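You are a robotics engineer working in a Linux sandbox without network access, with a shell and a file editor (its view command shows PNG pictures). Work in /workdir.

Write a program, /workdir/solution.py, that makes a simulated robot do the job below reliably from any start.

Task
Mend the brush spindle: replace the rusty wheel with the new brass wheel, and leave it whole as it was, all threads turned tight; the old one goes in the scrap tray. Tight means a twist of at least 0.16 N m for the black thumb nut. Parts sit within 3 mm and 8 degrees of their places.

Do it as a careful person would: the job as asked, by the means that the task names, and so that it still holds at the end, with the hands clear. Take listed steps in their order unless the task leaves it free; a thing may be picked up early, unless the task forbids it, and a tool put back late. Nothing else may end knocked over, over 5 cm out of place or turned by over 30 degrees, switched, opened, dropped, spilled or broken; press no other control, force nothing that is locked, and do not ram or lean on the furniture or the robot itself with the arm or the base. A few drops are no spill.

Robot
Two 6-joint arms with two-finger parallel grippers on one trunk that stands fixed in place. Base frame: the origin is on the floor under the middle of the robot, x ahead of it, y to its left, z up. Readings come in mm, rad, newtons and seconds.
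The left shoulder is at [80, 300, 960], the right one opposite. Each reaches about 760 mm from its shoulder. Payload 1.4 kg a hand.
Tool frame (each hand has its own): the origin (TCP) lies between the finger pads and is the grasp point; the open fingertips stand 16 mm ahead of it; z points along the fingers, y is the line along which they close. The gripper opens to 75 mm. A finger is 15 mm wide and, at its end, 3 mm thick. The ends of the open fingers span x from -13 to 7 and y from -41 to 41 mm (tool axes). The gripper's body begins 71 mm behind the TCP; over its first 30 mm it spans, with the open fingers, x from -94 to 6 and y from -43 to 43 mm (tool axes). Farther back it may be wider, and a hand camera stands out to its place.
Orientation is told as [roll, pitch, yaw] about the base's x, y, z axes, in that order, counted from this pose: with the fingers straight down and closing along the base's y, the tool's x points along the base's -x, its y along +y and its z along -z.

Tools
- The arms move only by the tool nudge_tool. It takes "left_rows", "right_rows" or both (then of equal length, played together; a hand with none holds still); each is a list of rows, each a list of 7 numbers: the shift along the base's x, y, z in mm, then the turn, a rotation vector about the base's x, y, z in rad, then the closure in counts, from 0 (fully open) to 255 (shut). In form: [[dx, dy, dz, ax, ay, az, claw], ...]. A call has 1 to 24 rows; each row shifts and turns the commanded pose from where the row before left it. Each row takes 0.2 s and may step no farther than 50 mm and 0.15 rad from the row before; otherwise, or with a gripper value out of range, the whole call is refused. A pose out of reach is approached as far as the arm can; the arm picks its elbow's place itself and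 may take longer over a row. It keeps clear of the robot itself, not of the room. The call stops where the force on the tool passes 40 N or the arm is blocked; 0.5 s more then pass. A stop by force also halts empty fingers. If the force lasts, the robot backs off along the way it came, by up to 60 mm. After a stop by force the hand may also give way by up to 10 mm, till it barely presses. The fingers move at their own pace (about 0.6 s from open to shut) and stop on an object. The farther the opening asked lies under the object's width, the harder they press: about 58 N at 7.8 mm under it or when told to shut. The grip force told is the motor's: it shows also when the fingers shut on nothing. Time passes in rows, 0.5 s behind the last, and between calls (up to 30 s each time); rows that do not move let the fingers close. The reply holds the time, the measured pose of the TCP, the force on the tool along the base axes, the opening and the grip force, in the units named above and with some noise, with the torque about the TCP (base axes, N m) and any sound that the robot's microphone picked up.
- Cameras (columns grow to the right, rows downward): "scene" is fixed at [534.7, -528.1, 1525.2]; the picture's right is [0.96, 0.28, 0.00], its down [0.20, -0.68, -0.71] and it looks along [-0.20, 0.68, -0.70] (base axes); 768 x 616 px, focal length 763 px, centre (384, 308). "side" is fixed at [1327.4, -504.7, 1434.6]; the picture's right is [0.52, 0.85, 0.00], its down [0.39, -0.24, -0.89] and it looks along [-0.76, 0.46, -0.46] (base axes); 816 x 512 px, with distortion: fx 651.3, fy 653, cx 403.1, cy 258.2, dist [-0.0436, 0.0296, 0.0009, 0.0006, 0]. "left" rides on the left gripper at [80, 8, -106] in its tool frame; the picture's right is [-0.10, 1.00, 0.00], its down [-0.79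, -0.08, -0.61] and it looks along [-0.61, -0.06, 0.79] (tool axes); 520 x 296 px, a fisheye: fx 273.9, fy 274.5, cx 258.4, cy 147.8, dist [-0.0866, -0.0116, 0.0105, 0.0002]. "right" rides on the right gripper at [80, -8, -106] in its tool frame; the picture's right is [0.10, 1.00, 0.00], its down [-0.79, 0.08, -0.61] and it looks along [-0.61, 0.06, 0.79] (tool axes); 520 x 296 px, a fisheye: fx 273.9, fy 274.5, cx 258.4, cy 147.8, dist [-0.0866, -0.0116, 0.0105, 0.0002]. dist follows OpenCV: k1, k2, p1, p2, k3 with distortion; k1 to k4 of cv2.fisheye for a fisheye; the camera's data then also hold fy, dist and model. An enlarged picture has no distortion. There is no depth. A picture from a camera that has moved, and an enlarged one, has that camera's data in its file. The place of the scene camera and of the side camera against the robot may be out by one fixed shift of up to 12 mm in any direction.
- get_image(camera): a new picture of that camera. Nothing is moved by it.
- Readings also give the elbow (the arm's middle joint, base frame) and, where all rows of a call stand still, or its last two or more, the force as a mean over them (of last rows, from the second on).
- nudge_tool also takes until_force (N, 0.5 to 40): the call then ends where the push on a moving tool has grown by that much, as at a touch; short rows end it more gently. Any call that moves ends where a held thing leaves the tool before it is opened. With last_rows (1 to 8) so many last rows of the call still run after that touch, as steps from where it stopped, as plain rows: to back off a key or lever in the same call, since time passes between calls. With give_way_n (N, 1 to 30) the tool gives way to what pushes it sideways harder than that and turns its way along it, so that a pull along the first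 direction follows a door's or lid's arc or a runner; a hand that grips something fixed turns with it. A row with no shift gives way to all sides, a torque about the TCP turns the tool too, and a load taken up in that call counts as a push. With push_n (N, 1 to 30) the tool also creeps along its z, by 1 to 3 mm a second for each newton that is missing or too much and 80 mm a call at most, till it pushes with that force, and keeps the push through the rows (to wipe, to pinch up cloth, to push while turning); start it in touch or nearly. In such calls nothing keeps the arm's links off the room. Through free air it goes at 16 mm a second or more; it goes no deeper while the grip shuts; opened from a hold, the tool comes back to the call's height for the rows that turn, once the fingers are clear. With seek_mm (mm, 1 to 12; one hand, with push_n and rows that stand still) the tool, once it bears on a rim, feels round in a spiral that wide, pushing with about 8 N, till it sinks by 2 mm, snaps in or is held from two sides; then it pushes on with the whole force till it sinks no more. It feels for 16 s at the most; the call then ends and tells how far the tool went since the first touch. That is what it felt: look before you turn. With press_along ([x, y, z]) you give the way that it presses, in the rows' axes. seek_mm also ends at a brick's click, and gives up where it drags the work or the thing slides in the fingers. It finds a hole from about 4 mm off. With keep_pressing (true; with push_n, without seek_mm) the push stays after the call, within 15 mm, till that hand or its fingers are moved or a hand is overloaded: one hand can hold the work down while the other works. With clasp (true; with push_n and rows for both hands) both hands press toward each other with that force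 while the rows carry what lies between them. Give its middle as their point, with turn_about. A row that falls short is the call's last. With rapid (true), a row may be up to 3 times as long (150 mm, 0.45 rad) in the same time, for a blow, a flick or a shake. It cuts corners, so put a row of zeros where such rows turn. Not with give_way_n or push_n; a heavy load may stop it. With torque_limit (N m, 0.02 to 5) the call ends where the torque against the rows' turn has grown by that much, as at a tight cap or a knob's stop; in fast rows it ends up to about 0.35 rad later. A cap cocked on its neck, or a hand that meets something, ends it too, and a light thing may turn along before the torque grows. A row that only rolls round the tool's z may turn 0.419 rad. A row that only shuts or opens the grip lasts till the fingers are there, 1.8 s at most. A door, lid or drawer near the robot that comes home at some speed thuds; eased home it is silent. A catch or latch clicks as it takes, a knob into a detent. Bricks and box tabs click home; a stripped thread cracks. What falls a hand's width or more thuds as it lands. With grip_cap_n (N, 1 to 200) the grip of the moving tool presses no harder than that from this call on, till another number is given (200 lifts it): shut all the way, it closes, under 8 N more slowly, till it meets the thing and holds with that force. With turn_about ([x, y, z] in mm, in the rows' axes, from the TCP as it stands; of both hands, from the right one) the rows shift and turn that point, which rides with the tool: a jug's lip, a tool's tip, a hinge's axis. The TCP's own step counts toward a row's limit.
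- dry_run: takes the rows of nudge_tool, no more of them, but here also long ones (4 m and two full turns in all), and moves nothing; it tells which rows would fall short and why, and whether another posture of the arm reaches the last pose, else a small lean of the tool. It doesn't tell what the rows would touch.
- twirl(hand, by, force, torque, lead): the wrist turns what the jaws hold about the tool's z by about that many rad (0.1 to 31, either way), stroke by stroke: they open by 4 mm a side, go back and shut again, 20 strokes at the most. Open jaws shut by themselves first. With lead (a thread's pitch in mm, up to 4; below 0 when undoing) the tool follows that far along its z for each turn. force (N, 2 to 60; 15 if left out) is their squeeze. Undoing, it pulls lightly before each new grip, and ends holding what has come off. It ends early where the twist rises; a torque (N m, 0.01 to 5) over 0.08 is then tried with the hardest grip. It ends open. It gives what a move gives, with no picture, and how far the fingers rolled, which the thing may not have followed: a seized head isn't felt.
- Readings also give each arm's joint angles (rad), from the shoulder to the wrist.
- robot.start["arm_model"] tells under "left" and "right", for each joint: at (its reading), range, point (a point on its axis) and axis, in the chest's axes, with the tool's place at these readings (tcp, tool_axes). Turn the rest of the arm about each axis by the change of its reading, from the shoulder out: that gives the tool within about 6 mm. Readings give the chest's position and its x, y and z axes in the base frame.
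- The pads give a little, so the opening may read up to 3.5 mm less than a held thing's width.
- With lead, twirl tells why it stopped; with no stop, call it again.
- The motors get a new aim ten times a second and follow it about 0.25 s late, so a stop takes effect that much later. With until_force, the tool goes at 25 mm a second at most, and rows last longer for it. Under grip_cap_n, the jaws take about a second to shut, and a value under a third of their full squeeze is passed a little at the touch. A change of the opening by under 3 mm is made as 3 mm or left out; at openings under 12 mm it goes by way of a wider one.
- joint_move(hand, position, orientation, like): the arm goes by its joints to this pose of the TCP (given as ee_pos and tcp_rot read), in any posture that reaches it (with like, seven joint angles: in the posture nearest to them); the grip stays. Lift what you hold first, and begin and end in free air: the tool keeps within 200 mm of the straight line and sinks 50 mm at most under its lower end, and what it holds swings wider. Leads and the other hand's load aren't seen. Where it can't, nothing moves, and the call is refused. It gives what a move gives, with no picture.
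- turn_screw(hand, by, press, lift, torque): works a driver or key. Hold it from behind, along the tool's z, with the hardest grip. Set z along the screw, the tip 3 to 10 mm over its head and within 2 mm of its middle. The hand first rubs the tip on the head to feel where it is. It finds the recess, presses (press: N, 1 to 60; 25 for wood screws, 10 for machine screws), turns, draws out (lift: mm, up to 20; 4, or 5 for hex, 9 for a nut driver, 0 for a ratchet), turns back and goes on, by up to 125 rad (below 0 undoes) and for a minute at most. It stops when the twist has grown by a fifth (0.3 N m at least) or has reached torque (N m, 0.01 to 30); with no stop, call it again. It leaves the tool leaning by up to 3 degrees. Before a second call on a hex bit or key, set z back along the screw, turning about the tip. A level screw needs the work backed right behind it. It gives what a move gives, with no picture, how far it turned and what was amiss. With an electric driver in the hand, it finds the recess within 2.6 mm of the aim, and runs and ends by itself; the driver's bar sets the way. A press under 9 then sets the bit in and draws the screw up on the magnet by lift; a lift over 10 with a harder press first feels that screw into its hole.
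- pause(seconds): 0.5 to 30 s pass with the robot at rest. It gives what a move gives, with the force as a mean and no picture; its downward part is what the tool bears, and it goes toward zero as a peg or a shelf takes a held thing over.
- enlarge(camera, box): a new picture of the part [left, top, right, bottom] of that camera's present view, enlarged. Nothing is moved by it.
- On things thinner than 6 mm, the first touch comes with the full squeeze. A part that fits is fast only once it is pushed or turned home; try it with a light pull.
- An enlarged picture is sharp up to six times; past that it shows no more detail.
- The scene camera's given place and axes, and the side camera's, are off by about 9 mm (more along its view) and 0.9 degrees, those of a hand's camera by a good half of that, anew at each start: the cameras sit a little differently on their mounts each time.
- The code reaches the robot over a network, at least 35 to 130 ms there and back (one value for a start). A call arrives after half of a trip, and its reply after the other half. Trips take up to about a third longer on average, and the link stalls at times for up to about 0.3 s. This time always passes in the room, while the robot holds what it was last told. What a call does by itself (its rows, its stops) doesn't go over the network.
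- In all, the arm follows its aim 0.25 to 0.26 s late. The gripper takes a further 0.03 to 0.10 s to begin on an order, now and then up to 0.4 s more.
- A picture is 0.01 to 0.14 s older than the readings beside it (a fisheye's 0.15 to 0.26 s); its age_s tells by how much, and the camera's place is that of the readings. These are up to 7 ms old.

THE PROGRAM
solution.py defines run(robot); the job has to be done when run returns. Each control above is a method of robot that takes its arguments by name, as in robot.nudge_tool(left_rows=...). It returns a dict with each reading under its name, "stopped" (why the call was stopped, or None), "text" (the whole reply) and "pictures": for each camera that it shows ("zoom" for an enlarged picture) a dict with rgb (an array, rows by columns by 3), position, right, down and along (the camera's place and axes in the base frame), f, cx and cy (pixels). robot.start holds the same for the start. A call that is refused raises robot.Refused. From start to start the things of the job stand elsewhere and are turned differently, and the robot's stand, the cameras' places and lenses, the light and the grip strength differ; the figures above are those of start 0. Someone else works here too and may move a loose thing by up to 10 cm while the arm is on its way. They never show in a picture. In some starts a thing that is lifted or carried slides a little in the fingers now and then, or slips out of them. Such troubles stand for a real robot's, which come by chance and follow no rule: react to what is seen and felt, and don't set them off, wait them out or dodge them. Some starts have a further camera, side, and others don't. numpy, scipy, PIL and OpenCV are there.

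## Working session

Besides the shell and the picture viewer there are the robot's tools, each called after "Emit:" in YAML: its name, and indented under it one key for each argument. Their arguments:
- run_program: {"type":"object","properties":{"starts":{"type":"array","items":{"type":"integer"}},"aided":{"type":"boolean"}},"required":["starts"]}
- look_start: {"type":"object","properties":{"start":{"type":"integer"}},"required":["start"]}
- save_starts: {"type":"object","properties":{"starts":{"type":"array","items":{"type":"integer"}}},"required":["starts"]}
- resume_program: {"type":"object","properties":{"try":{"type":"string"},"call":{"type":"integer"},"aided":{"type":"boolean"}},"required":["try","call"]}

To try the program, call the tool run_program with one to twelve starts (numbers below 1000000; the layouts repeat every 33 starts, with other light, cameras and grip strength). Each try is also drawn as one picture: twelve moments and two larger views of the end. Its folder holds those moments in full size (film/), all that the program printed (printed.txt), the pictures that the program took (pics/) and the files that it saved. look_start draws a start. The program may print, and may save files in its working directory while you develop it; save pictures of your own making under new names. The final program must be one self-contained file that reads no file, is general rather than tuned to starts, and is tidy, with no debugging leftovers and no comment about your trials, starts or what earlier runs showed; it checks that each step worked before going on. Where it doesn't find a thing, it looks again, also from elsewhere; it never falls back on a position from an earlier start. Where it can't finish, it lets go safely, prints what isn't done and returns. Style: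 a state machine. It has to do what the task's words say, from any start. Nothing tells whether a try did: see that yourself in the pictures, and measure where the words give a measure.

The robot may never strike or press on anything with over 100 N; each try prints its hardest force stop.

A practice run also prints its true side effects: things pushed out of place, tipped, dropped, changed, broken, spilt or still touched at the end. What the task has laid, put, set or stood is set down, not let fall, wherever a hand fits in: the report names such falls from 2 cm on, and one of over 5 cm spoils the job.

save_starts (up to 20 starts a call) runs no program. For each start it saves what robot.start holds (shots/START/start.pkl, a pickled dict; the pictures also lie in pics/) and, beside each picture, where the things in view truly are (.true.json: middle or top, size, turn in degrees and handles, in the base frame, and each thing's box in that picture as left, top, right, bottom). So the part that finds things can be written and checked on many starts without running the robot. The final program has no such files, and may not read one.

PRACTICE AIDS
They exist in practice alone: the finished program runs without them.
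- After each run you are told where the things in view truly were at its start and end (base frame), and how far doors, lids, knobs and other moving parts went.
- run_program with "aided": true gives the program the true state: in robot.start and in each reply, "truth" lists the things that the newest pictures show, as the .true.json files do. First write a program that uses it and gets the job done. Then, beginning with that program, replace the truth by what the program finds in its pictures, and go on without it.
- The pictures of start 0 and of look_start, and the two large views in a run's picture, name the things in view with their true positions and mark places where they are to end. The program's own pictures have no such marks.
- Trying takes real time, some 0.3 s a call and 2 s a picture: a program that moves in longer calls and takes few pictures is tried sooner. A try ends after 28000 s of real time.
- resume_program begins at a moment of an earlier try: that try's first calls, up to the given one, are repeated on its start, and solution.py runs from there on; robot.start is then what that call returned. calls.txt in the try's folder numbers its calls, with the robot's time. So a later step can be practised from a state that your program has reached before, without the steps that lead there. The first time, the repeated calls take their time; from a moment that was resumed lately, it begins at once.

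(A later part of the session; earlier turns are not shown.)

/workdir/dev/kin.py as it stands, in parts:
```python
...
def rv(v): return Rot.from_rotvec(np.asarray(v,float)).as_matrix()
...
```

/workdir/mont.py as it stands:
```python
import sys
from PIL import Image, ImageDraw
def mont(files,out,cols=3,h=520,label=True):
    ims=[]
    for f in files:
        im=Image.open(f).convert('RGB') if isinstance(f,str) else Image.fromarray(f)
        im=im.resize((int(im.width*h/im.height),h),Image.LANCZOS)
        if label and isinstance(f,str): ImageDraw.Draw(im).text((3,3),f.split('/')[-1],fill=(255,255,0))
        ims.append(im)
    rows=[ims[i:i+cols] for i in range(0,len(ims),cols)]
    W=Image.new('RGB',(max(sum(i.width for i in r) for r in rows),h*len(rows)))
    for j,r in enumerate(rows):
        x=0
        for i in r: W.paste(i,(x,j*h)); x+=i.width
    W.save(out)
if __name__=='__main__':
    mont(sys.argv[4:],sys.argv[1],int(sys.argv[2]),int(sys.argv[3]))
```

Emit:
run_program:
  starts: [0,2]
  aided: true

```text
start 0: the program ran to its end; ended at 48 s after 54 calls; force stops 0; side effects: none; picture: runs/004_start0/film.png
truly, at the start (base frame, mm): brass wheel middle [326.0, 192.0, 756.0], turned -11.0 degrees; red scouring wheel middle [445.0, 226.0, 832.0], turned -45.0 degrees; silver clamp flange middle [445.0, 226.0, 845.0], turned -45.0 degrees; black thumb nut middle [445.0, 226.0, 860.0], turned -45.0 degrees; rusty wheel middle [445.0, 226.0, 818.0], turned -45.0 degrees; scrap tray top [547.0, -78.0, 744.0], turned -44.0 degrees; funnel middle [438.0, -509.0, 872.0], turned -5.0 degrees; dark hardboard middle [364.0, 272.0, 744.0], turned -45.0 degrees; scrap tray middle [547.0, -78.0, 751.0], turned -44.0 degrees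; green brush spindle middle [445.0, 226.0, 804.0], turned -45.0 degrees; waste jar middle [615.0, -573.0, 884.0], turned -55.0 degrees; lid middle [615.0, -573.0, 954.0], turned -55.0 degrees; brush spindle leaflet middle [518.0, 545.0, 873.0], turned -47.0 degrees
truly, at the end (base frame, mm): brass wheel middle [326.0, 192.0, 756.0], turned -11.0 degrees; red scouring wheel middle [445.0, 226.0, 832.0], turned -45.0 degrees; silver clamp flange middle [445.0, 226.0, 845.0], turned -45.0 degrees; black thumb nut middle [445.0, 226.0, 860.0], turned -45.0 degrees; rusty wheel middle [445.0, 226.0, 818.0], turned -45.0 degrees; scrap tray top [547.0, -78.0, 744.0], turned -44.0 degrees; green brush spindle middle [445.0, 226.0, 804.0], turned -45.0 degrees; dark hardboard middle [364.0, 272.0, 744.0], turned -45.0 degrees; funnel middle [438.0, -509.0, 872.0], turned -5.0 degrees; brush spindle leaflet middle [518.0, 545.0, 873.0], turned -47.0 degrees; scrap tray middle [547.0, -78.0, 751.0], turned -44.0 degrees; folded grey t-shirt middle [721.0, 66.0, 771.0], turned -44.0 degrees; folded grey t-shirt middle [725.0, 58.0, 750.0], turned -46.0 degrees
7] [-0.2, 0.2, -0.3]
2 [412.82 175.92 916.43] (array([-0.2,  0.3, -3.5]), array([ 0.51,  0.91, -0.09])) [0.23 0.53 1.43 1.22 1.55 1.03] [1.4, -1.1, -0.4]
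3 [448.8  196.42 921.2 ] (array([ 0.6, -1.6,  3.6]), array([-0.37, -0.78, -0.34])) [0.16 0.57 1.31 1.28 1.57 1.35] [-2.0, -0.1, -0.1]
4 [419.33 156.29 926.54] (array([-1. ,  1.4, -2.7]), array([-0.01,  0.78,  0.53])) [0.27 0.41 1.55 1.2  1.58 1.88] [0.6, -0.2, 0.3]
5 [463.44 216.12 920.76] (array([-0.2,  0.1,  1.7]), array([ 0.62, -0.56, -0.35])) [0.09 0.47 1.47 1.19 1.53 1.98] [-0.8, 0.3, 0.3]
6 [432.44 189.88 936.16] (array([ 1.2, -0.2,  0.5]), array([-0.78,  0.32,  0.84])) [0.21 0.49 1.37 1.36 1.65 1.83] [-1.1, -0.4, -0.4]
7 [402.45 194.2  951.38] (array([-0.9,  0.3, -2.5]), array([ 0.65,  0.01, -0.14])) [0.21 0.39 1.47 1.28 1.62 1.2 ] [1.3, -0.9, 0.4]
8 [382.89 190.65 907.76] (array([ 1.2, -0.4,  4.5]), array([-0.33, -0.29,  0.37])) [0.27 0.47 1.51 1.2  1.61 0.58] [0.0, 0.3, 0.7]
9 [394.11 254.16 911.76] (array([-0.9, -0.5, -4. ]), array([ 0.5 ,  0.53, -0.34])) [ 0.15  0.42  1.6   1.1   1.57 -0.15] [1.2, -0.5, 0.4]
10 [407.17 261.15 922.36] (array([0.7, 0.7, 2. ]), array([-0.71, -0.31,  0.06])) [ 0.18  0.44  1.5   1.19  1.56 -0.62] [-1.5, -0.8, -0.6]
11 [429.4  257.46 942.22] (array([-0.1, -0.2, -0.2]), array([-0.01,  0.14, -0.01])) [ 0.25  0.5   1.36  1.3   1.65 -0.95] [-0.9, 1.6, -1.4]
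12 [434.93 256.84 908.21] (array([-1. ,  0.1, -1.4]), array([ 0.63,  0.01, -0.05])) [ 0.22  0.34  1.73  0.95  1.56 -1.38] [1.1, 0.3, 0.4]
13 [475.08 278.12 958.16] (array([-0.1, -1.4,  1.5]), array([-0.31, -0.42, -0.18])) [ 0.15  0.57  1.16  1.43  1.55 -1.65] [-1.4, -0.2, -0.8]
14 [441.27 278.75 954.65] (array([ 1. ,  1. , -1.2]), array([ 0.08,  0.7 , -0.1 ])) [ 0.15  0.48  1.33  1.34  1.53 -1.36] [0.8, -0.6, 1.0]
15 [433.25 244.91 908.83] (array([-0.2,  0.3,  2.1]), array([-0.05, -0.39, -0.01])) [ 0.2   0.54  1.4   1.19  1.49 -0.8 ] [0.3, -0.9, 2.2]
16 [396.39 228.58 944.97] (array([ 0.5, -0.3, -4.7]), array([-0.4 ,  0.42, -0.17])) [ 0.25  0.43  1.45  1.24  1.58 -0.26] [1.0, 0.7, 0.7]
17 [383.5  203.58 914.19] (array([-0.3,  0.5,  5.4]), array([ 0.8 , -0.5 , -0.36])) [0.23 0.45 1.51 1.2  1.52 0.23] [-0.1, 0.1, 0.8]
18 [417.22 246.42 920.51] (array([-2.3, -2.4, -1.1]), array([-0.74,  0.28,  0.68])) [0.18 0.5  1.43 1.19 1.67 0.19] [-1.4, 0.1, 0.2]
19 [392.15 227.31 935.64] (array([ 2.8,  3.1, -2.5]), array([ 0.85,  0.16, -0.11])) [0.2  0.35 1.58 1.11 1.61 0.2 ] [0.9, -0.5, 1.1]
0 75.0
60 57.0
120 40.0
180 22.0
255 0.0

start 2: the program ran to its end; ended at 62 s after 54 calls; force stops 0; side effects: none; picture: runs/004_start2/film.png
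truly, at the start (base frame, mm): brass wheel middle [322.0, 307.0, 756.0], turned -94.0 degrees; red scouring wheel middle [516.0, 156.0, 832.0], turned -45.0 degrees; silver clamp flange middle [516.0, 156.0, 845.0], turned -45.0 degrees; black thumb nut middle [516.0, 156.0, 860.0], turned -45.0 degrees; rusty wheel middle [516.0, 156.0, 818.0], turned -45.0 degrees; scrap tray top [605.0, -129.0, 744.0], turned -53.0 degrees; dark hardboard middle [435.0, 202.0, 744.0], turned -45.0 degrees; green brush spindle middle [516.0, 156.0, 804.0], turned -45.0 degrees; teal t-shirt middle [233.0, 605.0, 779.0], its own corners (two of the hem, then the upper outer ends) [[282.0, 595.0, 745.0], [228.0, 596.0, 745.0], [172.0, 706.0, 745.0], [238.0, 652.0, 745.0]], the middle of its top edge [226.0, 643.0, 802.0], 16% lying open; white wash basket middle [219.0, 608.0, 777.0], turned -45.0 degrees; scrap tray middle [605.0, -129.0, 751.0], turned -53.0 degrees; brush spindle leaflet middle [639.0, 455.0, 873.0], turned -34.0 degrees
truly, at the end (base frame, mm): brass wheel middle [322.0, 307.0, 756.0], turned -94.0 degrees; red scouring wheel middle [516.0, 156.0, 832.0], turned -45.0 degrees; silver clamp flange middle [516.0, 156.0, 845.0], turned -45.0 degrees; black thumb nut middle [516.0, 156.0, 860.0], turned -45.0 degrees; rusty wheel middle [516.0, 156.0, 818.0], turned -45.0 degrees; scrap tray top [605.0, -129.0, 744.0], turned -53.0 degrees; green brush spindle middle [516.0, 156.0, 804.0], turned -45.0 degrees; dark hardboard middle [435.0, 202.0, 744.0], turned -45.0 degrees; brush spindle leaflet middle [639.0, 455.0, 873.0], turned -34.0 degrees; scrap tray middle [605.0, -129.0, 751.0], turned -53.0 degrees; folded grey t-shirt middle [791.0, -5.0,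 771.0], turned -44.0 degrees; folded grey t-shirt middle [795.0, -12.0, 750.0], turned -46.0 degrees; funnel middle [509.0, -580.0, 872.0], turned -5.0 degrees
1.35 1.58 0.7 ] [1.0, -0.5, 0.3]
2 [479.27 158.46 913.  ] (array([-0.3,  1.7,  1.7]), array([ 0.48, -0.11,  0.04])) [0.22 0.7  1.14 1.22 1.54 1.02] [-0.8, 0.4, -1.0]
3 [488.87 104.97 935.53] (array([0.6, 1.2, 3.6]), array([ 0.05, -0.8 ,  0.32])) [0.29 0.85 0.8  1.48 1.47 1.5 ] [-2.0, 0.5, 0.4]
4 [496.47 126.16 933.54] (array([-0.3, -2.3, -5.2]), array([-0.5 ,  0.36, -0.14])) [0.31 0.81 0.89 1.47 1.62 1.91] [0.7, 0.0, -1.2]
5 [543.01 133.46 929.79] (array([-0.2, -0.6,  4.1]), array([ 0.43, -0.31, -0.11])) [0.1  0.98 0.73 1.49 1.06 1.99] [-2.0, -0.4, 0.6]
6 [500.03 115.94 918.81] (array([-1.9,  1.8, -5.2]), array([-0.24,  0.89,  0.94])) [0.3  0.84 0.91 1.44 1.57 1.92] [1.8, 0.4, 0.2]
7 [470.69 131.4  921.14] (array([ 1.2, -1.6,  2.7]), array([-0.48, -0.46, -0.17])) [0.3  0.78 0.98 1.39 1.57 1.29] [5.5, -1.7, 2.5]
8 [491.38 130.97 901.31] (array([0.6, 2.5, 2.7]), array([ 0.28, -0.44,  0.13])) [0.31 0.89 0.85 1.32 1.56 0.61] [-0.3, -1.3, 1.4]
9 [446.25 164.6  906.05] (array([-0.5, -1.9, -4.6]), array([-0.26,  0.76,  0.09])) [0.35 0.81 1.   1.37 1.61 0.05] [7.5, -3.4, 1.0]
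10 [480.9  197.38 903.6 ] (array([-1.7, -0.1,  0.6]), array([ 0.45, -0.3 , -0.16])) [ 0.29  0.81  0.98  1.32  1.57 -0.51] [2.1, -0.5, 0.0]
11 [476.52 193.45 924.02] (array([ 0.1,  1.5, -1.9]), array([-0.32,  0.73,  0.12])) [ 0.33  0.73  1.05  1.33  1.57 -0.87] [-4.9, 1.9, -2.8]
12 [489.09 198.68 952.05] (array([ 1.8, -1.7,  3.4]), array([-0.58, -0.57, -0.06])) [ 0.33  0.74  0.91  1.46  1.58 -1.27] [-0.6, 0.4, -0.3]
13 [518.01 216.54 904.82] (array([-0.3, -1.3,  2.4]), array([-0.04, -0.33, -0.22])) [ 0.29  0.78  1.03  1.29  1.61 -1.51] [-0.7, 0.1, 0.8]
14 [499.78 177.78 911.85] (array([-0.9,  3.4, -4.6]), array([ 0.48,  1.  , -0.16])) [ 0.37  0.76  1.07  1.24  1.61 -1.14] [-0.8, 0.5, -0.7]
15 [482.69 184.76 900.42] (array([ 1.7, -1.9,  4.3]), array([ 0.31, -0.92, -0.21])) [ 0.33  0.83  0.95  1.33  1.57 -0.67] [-4.1, 1.8, -0.6]
16 [482.21 191.62 917.66] (array([-0. , -0.3, -0.8]), array([-0.09, -0.54, -0.17])) [ 0.27  0.9   0.79  1.45  1.55 -0.23] [-0.2, 0.5, 1.0]
17 [468.53 173.21 921.8 ] (array([-1.3,  0.4, -4.3]), array([-0.57,  0.99,  0.1 ])) [0.27 0.76 1.02 1.3  1.56 0.27] [0.0, 0.7, -0.2]
18 [446.31 184.26 937.27] (array([-0.1, -0.2,  0.3]), array([ 0.31, -0.23,  0.4 ])) [0.25 0.61 1.18 1.26 1.53 0.26] [1.1, -1.5, 0.2]
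19 [460.77 146.06 928.11] (array([0.2, 0.7, 3.8]), array([-0.65, -0.72, -0.1 ])) [0.34 0.76 0.95 1.36 1.58 0.33] [-1.1, -0.8, 0.8]
0 74.9
60 56.9
120 40.2
180 21.8
255 0.0
```

```bash
ls /workdir/runs /workdir/runs/*2
```

```text
/workdir/runs:
003_start0
004_start0
004_start2

/workdir/runs/004_start2:
calls.txt
film
film.png
log.pkl
pics
printed.txt
solution.py
```

```bash
cd /workdir; ls runs/004_start0/pics | grep png | tr '\n' ' '; cd runs/004_start0/pics; python3 /workdir/mont.py /tmp/m.png 7 270 *zoom.png
```

```text
000_left.png 000_right.png 000_scene.png 000_side.png 002_zoom.png 005_zoom.png 007_zoom.png 009_zoom.png 012_zoom.png 014_zoom.png 016_zoom.png 019_zoom.png 021_zoom.png 023_zoom.png 026_zoom.png 028_zoom.png 030_zoom.png 033_zoom.png 035_zoom.png 037_zoom.png 040_zoom.png 042_zoom.png 044_zoom.png 047_zoom.png 049_zoom.png 050_zoom.png 051_zoom.png 053_zoom.png 055_zoom.png 058_zoom.png 060_zoom.png 062_zoom.png 
```

View /tmp/m.png

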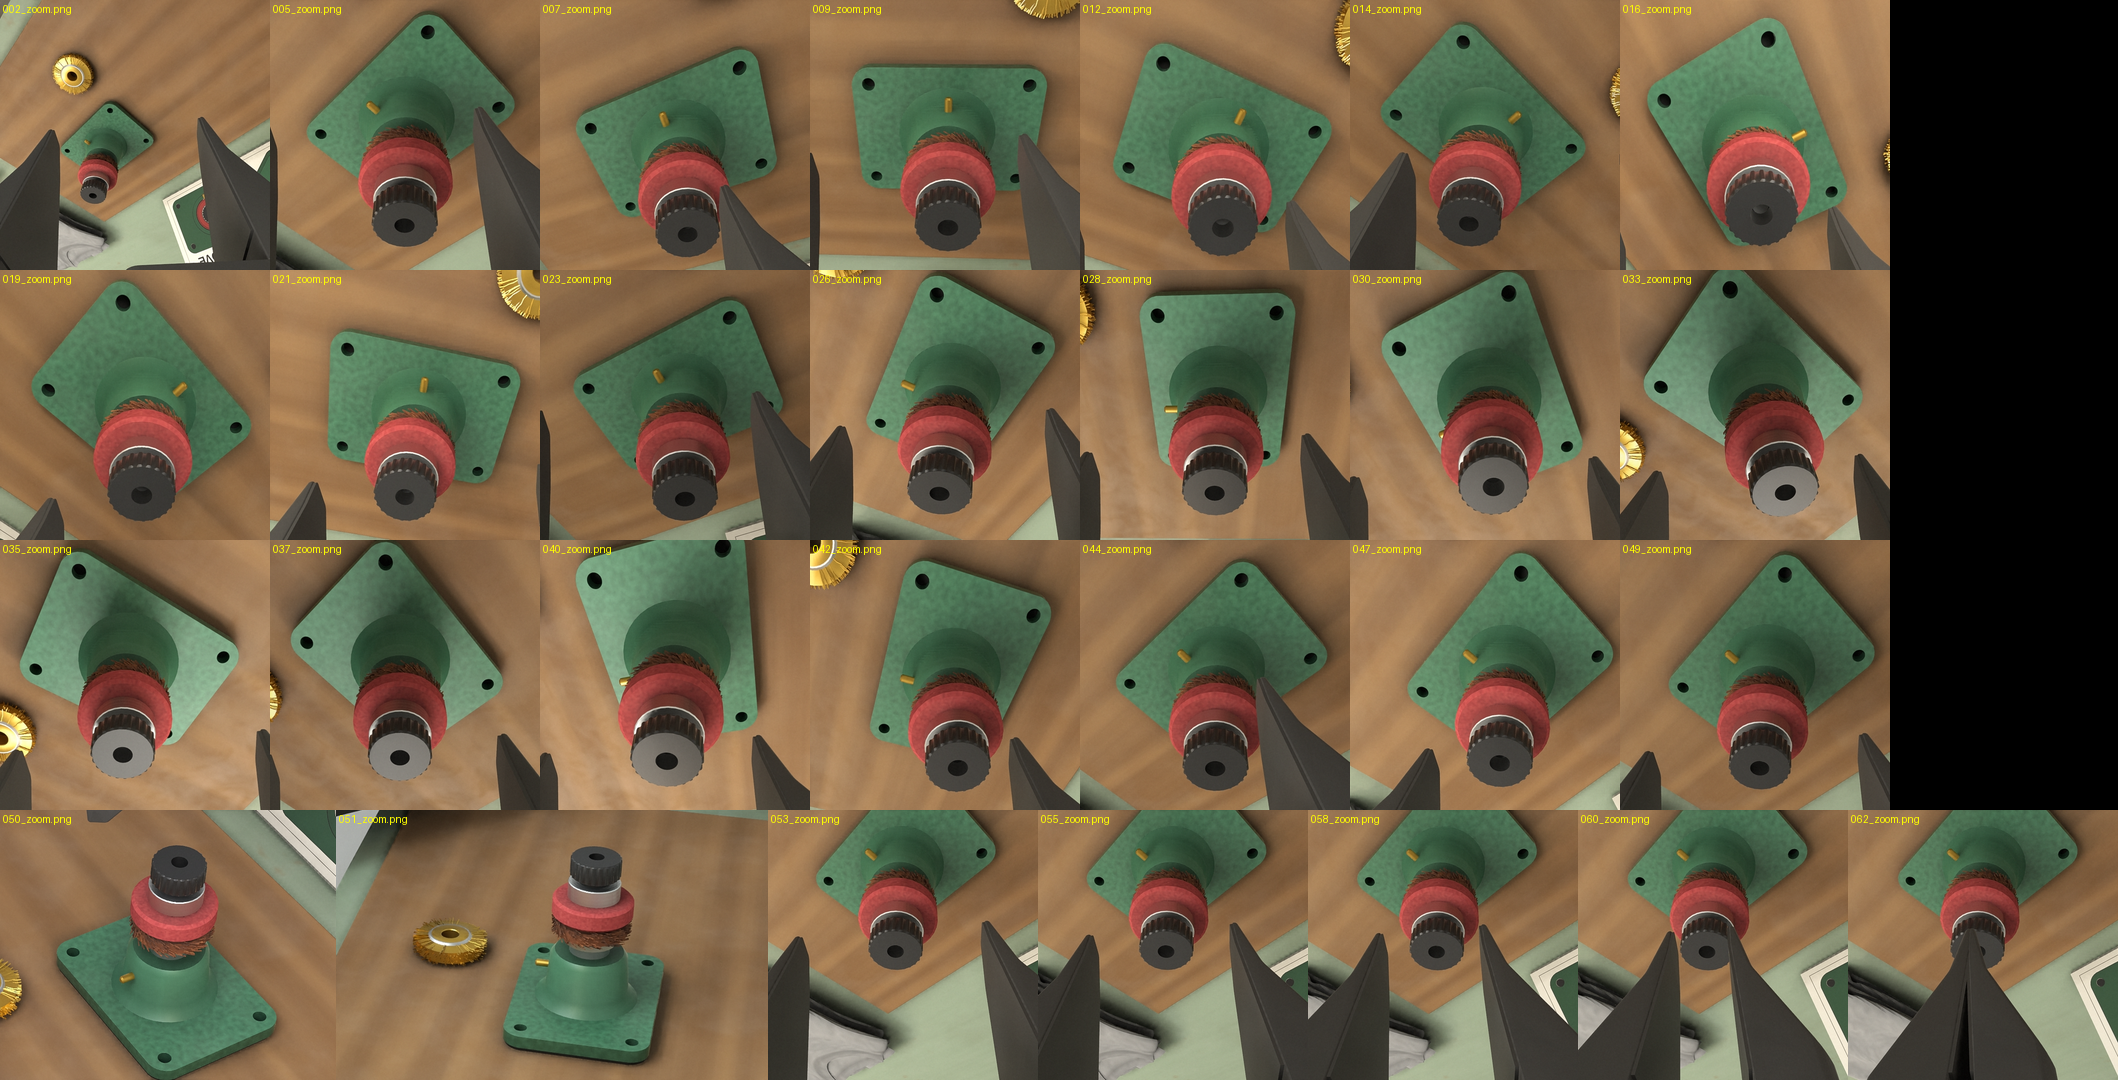

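```bash
cd /workdir/dev; cat > geo1.py <<'E'
exec(open('kin.py').read()); exec(open('base.py').read())
from scipy.optimize import least_squares
from scipy import ndimage as ndi
np.set_printoptions(precision=2,suppress=True,linewidth=160)
def ray(c,u):
    u=np.asarray(u,float); d=c['along']+np.multiply.outer((u[...,0]-c['cx'])/c['f'],c['right'])+np.multiply.outer((u[...,1]-c['cy'])/c['f'],c['down']); return d
def onz(c,u,z):
    d=ray(c,u); return c['position']+d*((z-c['position'][2])/d[...,2])[...,None]
st,log=pickle.load(open('../runs/004_start0/log.pkl','rb'))
for l in log:
    if l[1]=='sc' or l[1]=='cal':
        c=l[4]['zoom']; im=cv2.GaussianBlur(c['rgb'],(0,0),1).astype(float)
        g=im[...,1]; bg=cv2.medianBlur(c['rgb'],61)[...,1]
        m=g<.45*bg; lab,n=ndi.label(m); out=[]
        for i in range(1,n+1):
            y,x=np.nonzero(lab==i)
            if 100<len(x)<1500 and np.linalg.eigvalsh(np.cov(x,y))[0]>.3*np.linalg.eigvalsh(np.cov(x,y))[1]:
                P=onz(c,[x.mean(),y.mean()],761)[:2]-[445,226]; out.append(np.round(rv([0,0,np.pi/4])[:2,:2]@P,1))
        print(l[1],round(c['f']),*out)
E
python3 geo1.py; cd ../runs/004_start0/pics; python3 /workdir/mont.py /tmp/m.png 3 700 051_zoom.png 012_zoom.png
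```

```text
cal 736 [-62.2 -32.4] [-55.4  45.4] [ 46.  -43.2] [79.1 70.8]
cal 706 [-63.1 -27.3] [ 47.9 -38.3] [-57.6  51.4] [54.8 37.8] [24.1 90.2]
cal 745 [ 50.4 -39.8] [-61.1 -28.7] [56.9 36. ] [-55.1  49.1] [ 4.2 95.7]
cal 755 [ 47.7 -39.1] [-64.7 -29.1] [53.7 36. ]
cal 767 [ 54.8 -37.8] [60.9 37.8] [-58.4 -26.9]
cal 758 [ 49.1 -38. ] [54.8 35.9] [-63.  -29.8]
cal 779 [ 49.4 -40.6] [55.8 34.2] [-63.7 -29.8]
cal 791 [ 47.1 -40.5] [-63.8 -29.7] [53.2 34.6] [-58.4  47.5] [ 3.9 78.5]
cal 754 [-60.9 -30.3] [ 49.  -42.2] [48.5 95.5]
cal 722 [-66.8 -32.4] [-60.3  44.3] [ 39.8 -40.8] [ 59.6 -67.9] [94.6 29.3]
cal 754 [-61.5  45.8] [-68.3 -30.4] [47.  37.5] [81.9 -8.4]
cal 824 [-62.1  49.5] [-68.8 -26.9] [48.3 40.3] [71.2 54. ] [ 50.8 -23. ]
cal 696 [-60.9  50.1] [-66.5 -25.3] [49.  43.3] [97.5 11. ] [-37.1 -91.8] [ 63.6 -48.7]
cal 843 [-65.8  52. ] [45.1 45. ] [-71.6 -23. ] [106.6   5.2] [-78.  -92.1] [ 15.  -62.9]
cal 813 [-64.8  50.1] [-70.9 -25.1] [45.  42.7] [93.2 21.5] [ 43.9 -50.5]
cal 728 [-59.7  47.7] [-66.3 -28.3] [50.  38.9] [75.8 48.7] [ 73.9 -27. ]
cal 771 [-66.  -27.9] [-59.3  49.4] [ 42.4 -36.9] [69.6 30.5]
cal 751 [-62.5 -29.7] [-56.2  48.3] [ 46.5 -39.8] [66.1 69.5]
cal 694 [-68.2 -30.6] [-62.1  46.6] [ 39.9 -39.8] [59.5 45.4]
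cal 740 [-66.2 -31.2] [-60.   46.1] [ 41.2 -40.7] [118.3 -28.6] [68.8 56.3]
sc 3674
sc 3500 [-163.5   35. ]
```

View /tmp/m.png

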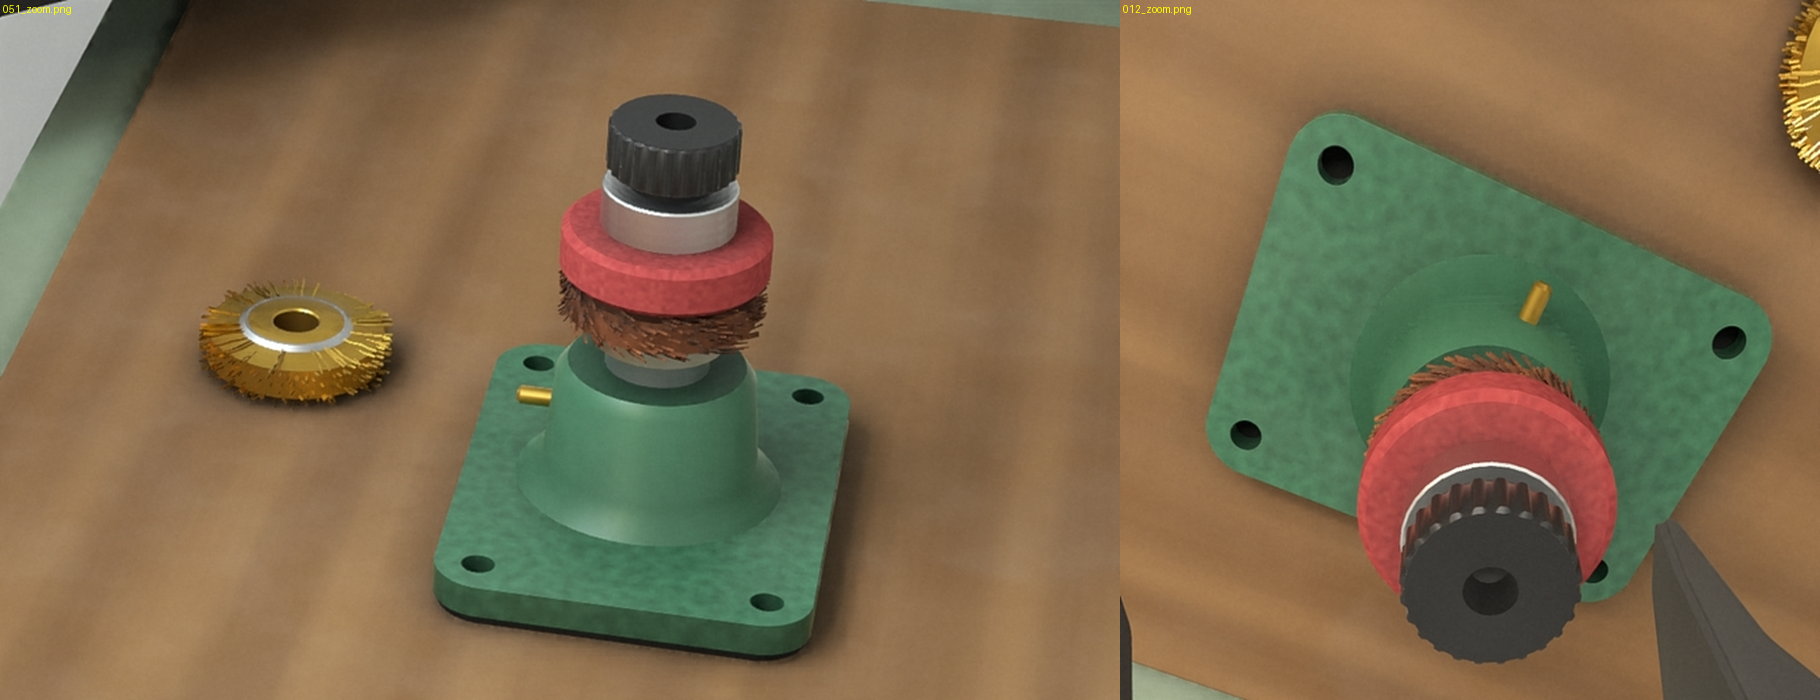

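```bash
cd /workdir/dev; cat > geo2.py <<'E'
exec(open('kin.py').read()); exec(open('base.py').read())
import sys
from scipy.optimize import least_squares
from scipy import ndimage as ndi
np.set_printoptions(precision=2,suppress=True,linewidth=160)
def camRt(c):
    R=np.c_[c['right'],c['down'],c['along']]; U,_,V=np.linalg.svd(R); return U@V,np.array(c['position'])
def proj(c,R,t,P):
    d=(P-t)@R; return np.c_[c['cx']+c['f']*d[:,0]/d[:,2],c['cy']+c['f']*d[:,1]/d[:,2]]
Y=rv([0,0,-np.pi/4])
G0=dict(hx=56.,hy=38.,hr=4.5,zb=761.,nr=5.2,ox=68.,oy=50.)
def model(g,S):
    P=[];T=[];kind=[]
    a=np.linspace(0,2*np.pi,24,endpoint=False); cs=np.c_[np.cos(a),np.sin(a),0*a]; tg=np.c_[-np.sin(a),np.cos(a),0*a]
    for sx in(1,-1):
        for sy in(1,-1):
            P.append(np.array([sx*g['hx'],sy*g['hy'],g['zb']])+g['hr']*cs);T.append(tg);kind+=[0]*24
    P.append(np.array([0,0,869.])+g['nr']*cs);T.append(tg);kind+=[1]*24
    for n,l,o in[([1,0,0],35,g['ox']),([-1,0,0],35,g['ox']),([0,1,0],53,g['oy']),([0,-1,0],53,g['oy'])]:
        n=np.array(n,float);t=np.cross([0,0,1],n);s=np.linspace(-l,l,25)
        P.append(n*o+[0,0,g['zb']]+s[:,None]*t);T.append(np.tile(t,(25,1)));kind+=[2]*25
    return np.vstack(P)@Y.T+[*S,0],np.vstack(T)@Y.T,np.array(kind)
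def search(ch,u,n,w):
    s=np.arange(-w-1,w+1.01,.5); t=np.c_[-n[:,1],n[:,0]]
    v=0
    for k in(-1,0,1):
        X=u[:,None]+s[None,:,None]*n[:,None]+k*t[:,None]
        v=v+ndi.map_coordinates(ch,[X[...,1]-.0,X[...,0]-.0],order=1,mode='nearest')/3
    d=v[:,2:]-v[:,:-2]; s=s[1:-1]; i=np.clip(d.argmax(1),1,len(s)-2); j=np.arange(len(u))
    a,b,c=d[j,i-1],d[j,i],d[j,i+1]; off=s[i]+.25*np.clip((a-c)/np.minimum(a-2*b+c,-1e-9),-2,2)
    return off,b
def hidden(P,t,S):
    h=np.zeros(len(P),bool)
    for z,r in[(761.5,36),(800,26),(812,30),(825,30),(838,30),(851,20),(868,19)]:
        k=(z-P[:,2])/(t[2]-P[:,2]); X=P+(t-P)*k[:,None]; h|=(k>0)&(np.hypot(*(X[:,:2]-S).T)<r)
    return h
def measure(c,R,t,g,S,w):
    P,T,kind=model(g,S); u=proj(c,R,t,P); d=proj(c,R,t,P+T*.1)-u; d/=np.linalg.norm(d,axis=1)[:,None]; n=np.c_[-d[:,1],d[:,0]]
    N=np.cross(T,[0,0,1]); n*=np.sign(((proj(c,R,t,P+N*.1)-u)*n).sum(1))[:,None]
    ok=~hidden(P,t,S)&(u>5).all(1)&(u<515).all(1)&((kind!=2)|(((t-P)*N).sum(1)<0))
    o0,b0=search(c['G'],u,n,w); o2,b2=search(c['C'],u,n,w)
    off=np.where(kind==2,o2,o0); ok&=np.where(kind==2,b2>4,b0>np.where(kind==1,3,6))
    return ok,u+off[:,None]*n,n,kind
def init(c,S):
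    R,t=camRt(c); im=cv2.GaussianBlur(c['rgb'],(0,0),1).astype(float); bg=cv2.medianBlur(c['rgb'],61).astype(float)
    lab,n=ndi.label((im[...,1]<.6*bg[...,1])&(bg[...,1]>1.15*bg[...,0])); pts=[]
    for i in range(1,n+1):
        y,x=np.nonzero(lab==i)
        if 150<len(x)<1000 and (lambda e:e[0]>.5*e[1])(np.linalg.eigvalsh(np.cov(x,y))): pts.append([x.mean(),y.mean()])
    H=np.array([[a*56,b*38,761] for a in(1,-1) for b in(1,-1)])@Y.T+[*S,0]; u=proj(c,R,t,H); pts=np.array(pts)
    D=np.linalg.norm(u[:,None]-pts,axis=2); k=D.min(1)<90
    f=lambda x:np.r_[(proj(c,rv(x[:3])@R,t+x[3:],H[k])-pts[D.argmin(1)[k]]).ravel(),x[:3]/.05,x[3:]/8]
    x=least_squares(f,np.zeros(6)).x; return rv(x[:3])@R,t+x[3:]
def run(path,S):
    st,log=pickle.load(open(path,'rb')); V=[]; last=None
    for l in log:
        if 'left_ee_pos' in l[3]: last=l[3]
        if l[1]!='cal': continue
        c=l[4]['zoom']; im=cv2.GaussianBlur(c['rgb'].astype(np.float32),(0,0),.8); c['G']=im[...,1]; c['C']=im[...,0]-im[...,1]
        R,t=init(c,S)
        for w in[12,6,3,3]:
            ok,m,n,kind=measure(c,R,t,G0,S,w); P=model(G0,S)[0]
            x=least_squares(lambda x:((proj(c,rv(x[:3])@R,t+x[3:],P)-m)*n).sum(1)[ok],np.zeros(6),loss='cauchy',f_scale=w/6,x_scale=[.01]*3+[1]*3).x
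            R,t=rv(x[:3])@R,t+x[3:]
        V.append(dict(c=c,R=R,t=t,S=S,m=(ok,m,n,kind),read=last,start=st))
    return V
if __name__=='__main__':
    V=run('../runs/004_start0/log.pkl',np.array([445.477,226.274]))+run('../runs/004_start2/log.pkl',np.array([516.188,155.563]))
    keys=['hx','hy','hr','zb','nr','oy']; g=dict(G0)
    for it in range(3):
        def f(x):
            gg={**g,**dict(zip(keys,x))}; out=[]; Ps={}
            for i,v in enumerate(V):
                y=x[6+6*i:12+6*i]; ok,m,n,kind=v['m']; k=tuple(v['S'])
                if k not in Ps: Ps[k]=model(gg,v['S'])[0]
                out.append(((proj(v['c'],rv(y[:3])@v['R'],v['t']+y[3:],Ps[k])-m)*n).sum(1)[ok])
            return np.concatenate(out)
        x=least_squares(f,np.r_[[g[k] for k in keys],np.zeros(6*len(V))],loss='cauchy',f_scale=.4,x_scale='jac',max_nfev=12).x
        g.update(zip(keys,x)); print({k:round(float(v),2) for k,v in g.items()},np.median(abs(f(x))))
        for i,v in enumerate(V):
            y=x[6+6*i:12+6*i]; v['R']=rv(y[:3])@v['R']; v['t']=v['t']+y[3:]; v['m']=measure(v['c'],v['R'],v['t'],g,v['S'],2.5)
    for v in V:
        R0_,t0=camRt(v['c']); ok,m,n,kind=v['m']; e=((proj(v['c'],v['R'],v['t'],model(g,v['S'])[0])-m)*n).sum(1)
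        print(np.degrees(Rot.from_matrix(v['R']@R0_.T).as_rotvec()),v['t']-t0,[(int((ok&(kind==k)).sum()),round(float(np.median(abs(e[ok&(kind==k)]))),2)) for k in range(3)],v['read']['left_joint angles'])
    pickle.dump([dict(R=v['R'],t=v['t'],read=v['read'],cam=camRt(v['c']),start={k:x for k,x in v['start'].items() if k!='pictures'}) for v in V],open('poses.pkl','wb'))
E
time python3 geo2.py
```

```text
{'hx': 56.08, 'hy': 38.06, 'hr': 4.42, 'zb': 760.52, 'nr': 5.31, 'ox': 68.0, 'oy': 49.99} 0.057693383164957646
{'hx': 56.08, 'hy': 38.06, 'hr': 4.42, 'zb': 760.52, 'nr': 5.31, 'ox': 68.0, 'oy': 49.99} 0.05031751263249258
{'hx': 56.08, 'hy': 38.06, 'hr': 4.42, 'zb': 760.52, 'nr': 5.31, 'ox': 68.0, 'oy': 49.99} 0.05031507973144101
[-3.96 -1.15  4.78] [-2.26  2.81 -2.77] [(72, 0.05), (24, 0.04), (23, 0.04)] [0.232, 0.449, 0.0, 1.583, 1.157, 1.571, 0.229]
[-3.99 -1.2   4.4 ] [-0.33  3.92  0.9 ] [(93, 0.05), (24, 0.05), (56, 0.05)] [0.264, 0.538, 0.0, 1.365, 1.223, 1.607, 0.665]
[-3.48 -1.29  4.49] [0.77 5.02 3.11] [(93, 0.06), (24, 0.05), (47, 0.04)] [0.229, 0.525, 0.0, 1.429, 1.218, 1.555, 1.028]
[-3.39 -1.65  4.41] [1.09 7.39 5.31] [(77, 0.04), (24, 0.11), (57, 0.03)] [0.157, 0.571, 0.0, 1.309, 1.278, 1.571, 1.351]
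[-3.11 -1.18  4.6 ] [1.37 9.15 6.74] [(72, 0.05), (24, 0.07), (32, 0.03)] [0.274, 0.408, 0.0, 1.552, 1.199, 1.58, 1.881]
[-2.96 -1.52  4.4 ] [-0.12 10.97  7.75] [(72, 0.05), (20, 0.33), (55, 0.04)] [0.091, 0.473, 0.0, 1.471, 1.192, 1.531, 1.984]
[-3.09 -1.84  4.84] [2.49 9.42 6.93] [(72, 0.04), (24, 0.09), (30, 0.03)] [0.213, 0.494, 0.0, 1.367, 1.363, 1.653, 1.829]
[-3.55 -1.63  4.39] [0.51 5.13 4.56] [(96, 0.05), (24, 0.11), (56, 0.03)] [0.206, 0.393, 0.0, 1.468, 1.285, 1.618, 1.203]
[-3.82 -1.28  4.78] [-0.64  3.46 -0.4 ] [(57, 0.05), (24, 0.04), (54, 0.03)] [0.274, 0.475, 0.0, 1.51, 1.201, 1.607, 0.579]
[-4.14 -1.06  4.29] [-3.87  2.13 -4.58] [(72, 0.06), (24, 0.04), (48, 0.04)] [0.155, 0.421, 0.0, 1.599, 1.1, 1.567, -0.15]
[-4.12 -0.73  4.55] [-6.26  3.44 -6.86] [(57, 0.08), (24, 0.03), (50, 0.05)] [0.178, 0.442, 0.0, 1.503, 1.19, 1.562, -0.621]
[-4.13 -0.6   4.73] [-8.39  5.77 -8.35] [(72, 0.09), (24, 0.03), (49, 0.06)] [0.248, 0.501, 0.0, 1.363, 1.299, 1.651, -0.951]
[-4.12 -0.01  3.85] [-7.63  5.05 -6.95] [(72, 0.06), (24, 0.03), (23, 0.05)] [0.223, 0.335, 0.0, 1.728, 0.948, 1.557, -1.379]
[-3.64 -0.33  4.43] [-9.12  7.21 -6.24] [(72, 0.06), (24, 0.05), (58, 0.05)] [0.154, 0.574, 0.0, 1.161, 1.426, 1.552, -1.649]
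[-3.74 -0.32  4.35] [-8.7   4.89 -7.14] [(72, 0.06), (24, 0.05), (27, 0.05)] [0.147, 0.476, 0.0, 1.332, 1.344, 1.527, -1.356]
[-3.89 -0.26  4.47] [-6.76  4.18 -6.41] [(65, 0.11), (24, 0.03), (47, 0.06)] [0.195, 0.539, 0.0, 1.401, 1.194, 1.494, -0.803]
[-4.29 -0.66  4.51] [-4.89  2.82 -5.33] [(72, 0.06), (24, 0.04), (24, 0.03)] [0.248, 0.431, 0.0, 1.454, 1.236, 1.581, -0.255]
[-3.85 -0.92  4.42] [-2.76  2.08 -2.11] [(72, 0.05), (24, 0.04), (25, 0.04)] [0.234, 0.454, 0.0, 1.513, 1.197, 1.522, 0.229]
[-4.33 -1.49  4.26] [-2.61  2.65 -2.89] [(72, 0.04), (24, 0.03), (25, 0.06)] [0.18, 0.503, 0.0, 1.431, 1.189, 1.672, 0.19]
[-4.35 -1.19  4.2 ] [-2.33  3.17 -2.  ] [(72, 0.04), (24, 0.03), (26, 0.04)] [0.201, 0.353, 0.0, 1.581, 1.108, 1.613, 0.195]
[0.16 0.24 1.77] [ 7.03 -2.09 -5.15] [(72, 0.07), (24, 0.04), (26, 0.07)] [0.347, 0.845, 0.0, 0.932, 1.4, 1.573, 0.344]
[0.09 0.26 1.51] [ 7.54 -0.74 -4.94] [(72, 0.05), (24, 0.05), (26, 0.05)] [0.298, 0.703, 0.0, 1.096, 1.351, 1.576, 0.696]
[0.02 0.29 1.47] [ 7.98  1.58 -5.05] [(72, 0.05), (24, 0.09), (57, 0.05)] [0.223, 0.7, 0.0, 1.141, 1.216, 1.536, 1.025]
[0.36 0.06 1.77] [ 8.14  5.73 -6.55] [(87, 0.04), (24, 0.09), (56, 0.05)] [0.295, 0.85, 0.0, 0.803, 1.477, 1.471, 1.501]
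[ 0.34 -0.24  1.73] [ 6.28  8.83 -5.76] [(72, 0.05), (24, 0.04), (56, 0.05)] [0.311, 0.806, 0.0, 0.892, 1.47, 1.616, 1.909]
[0.67 0.78 1.51] [ 3.73  3.59 -8.97] [(89, 0.07), (17, 0.16), (64, 0.06)] [0.103, 0.979, 0.0, 0.726, 1.489, 1.061, 1.986]
[ 0.48 -0.11  1.8 ] [ 6.09  8.62 -6.31] [(72, 0.05), (24, 0.04), (28, 0.05)] [0.305, 0.836, 0.0, 0.906, 1.442, 1.566, 1.922]
[0.19 0.06 1.57] [ 7.73  3.6  -5.42] [(96, 0.07), (24, 0.06), (56, 0.04)] [0.297, 0.775, 0.0, 0.976, 1.393, 1.571, 1.293]
[0.12 0.5  1.77] [ 8.61 -0.27 -4.12] [(72, 0.06), (24, 0.05), (58, 0.05)] [0.309, 0.888, 0.0, 0.846, 1.316, 1.56, 0.611]
[0.24 0.51 1.94] [ 5.5  -3.6  -5.46] [(72, 0.03), (24, 0.07), (24, 0.04)] [0.351, 0.813, 0.0, 1.005, 1.368, 1.606, 0.052]
[0.4  0.82 1.52] [ 1.68 -6.3  -4.  ] [(56, 0.07), (24, 0.05), (50, 0.05)] [0.291, 0.812, 0.0, 0.984, 1.321, 1.574, -0.51]
[0.63 0.79 1.7 ] [-0.72 -4.48 -4.38] [(66, 0.05), (24, 0.03), (48, 0.1)] [0.325, 0.735, 0.0, 1.047, 1.328, 1.566, -0.873]
[0.68 0.74 1.81] [-3.21 -2.76 -4.32] [(72, 0.04), (24, 0.03), (26, 0.04)] [0.332, 0.738, 0.0, 0.913, 1.461, 1.578, -1.269]
[0.65 0.72 1.51] [-4.64 -3.62 -5.19] [(72, 0.06), (24, 0.05), (22, 0.05)] [0.293, 0.784, 0.0, 1.035, 1.295, 1.614, -1.51]
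[0.64 0.79 1.79] [-2.73 -2.73 -4.66] [(72, 0.05), (24, 0.03), (23, 0.07)] [0.367, 0.763, 0.0, 1.066, 1.244, 1.607, -1.138]
[0.53 0.79 1.52] [ 0.54 -6.08 -3.72] [(63, 0.06), (24, 0.05), (48, 0.06)] [0.332, 0.831, 0.0, 0.949, 1.333, 1.571, -0.67]
[0.27 0.72 1.48] [ 4.21 -5.72 -4.02] [(62, 0.04), (24, 0.04), (51, 0.05)] [0.269, 0.895, 0.0, 0.787, 1.449, 1.552, -0.234]
[-0.01  0.62  1.7 ] [ 7.03 -2.   -3.94] [(72, 0.07), (24, 0.05), (24, 0.07)] [0.269, 0.759, 0.0, 1.018, 1.304, 1.562, 0.272]
[0.05 0.68 1.49] [ 6.33 -3.39 -3.78] [(72, 0.06), (24, 0.06), (25, 0.09)] [0.246, 0.613, 0.0, 1.182, 1.258, 1.529, 0.255]
[0.02 0.53 1.67] [ 7.16 -2.22 -4.04] [(72, 0.06), (24, 0.04), (27, 0.05)] [0.337, 0.764, 0.0, 0.951, 1.356, 1.583, 0.333]
real	0m15.735s
user	0m20.907s
sys	0m0.520s
```

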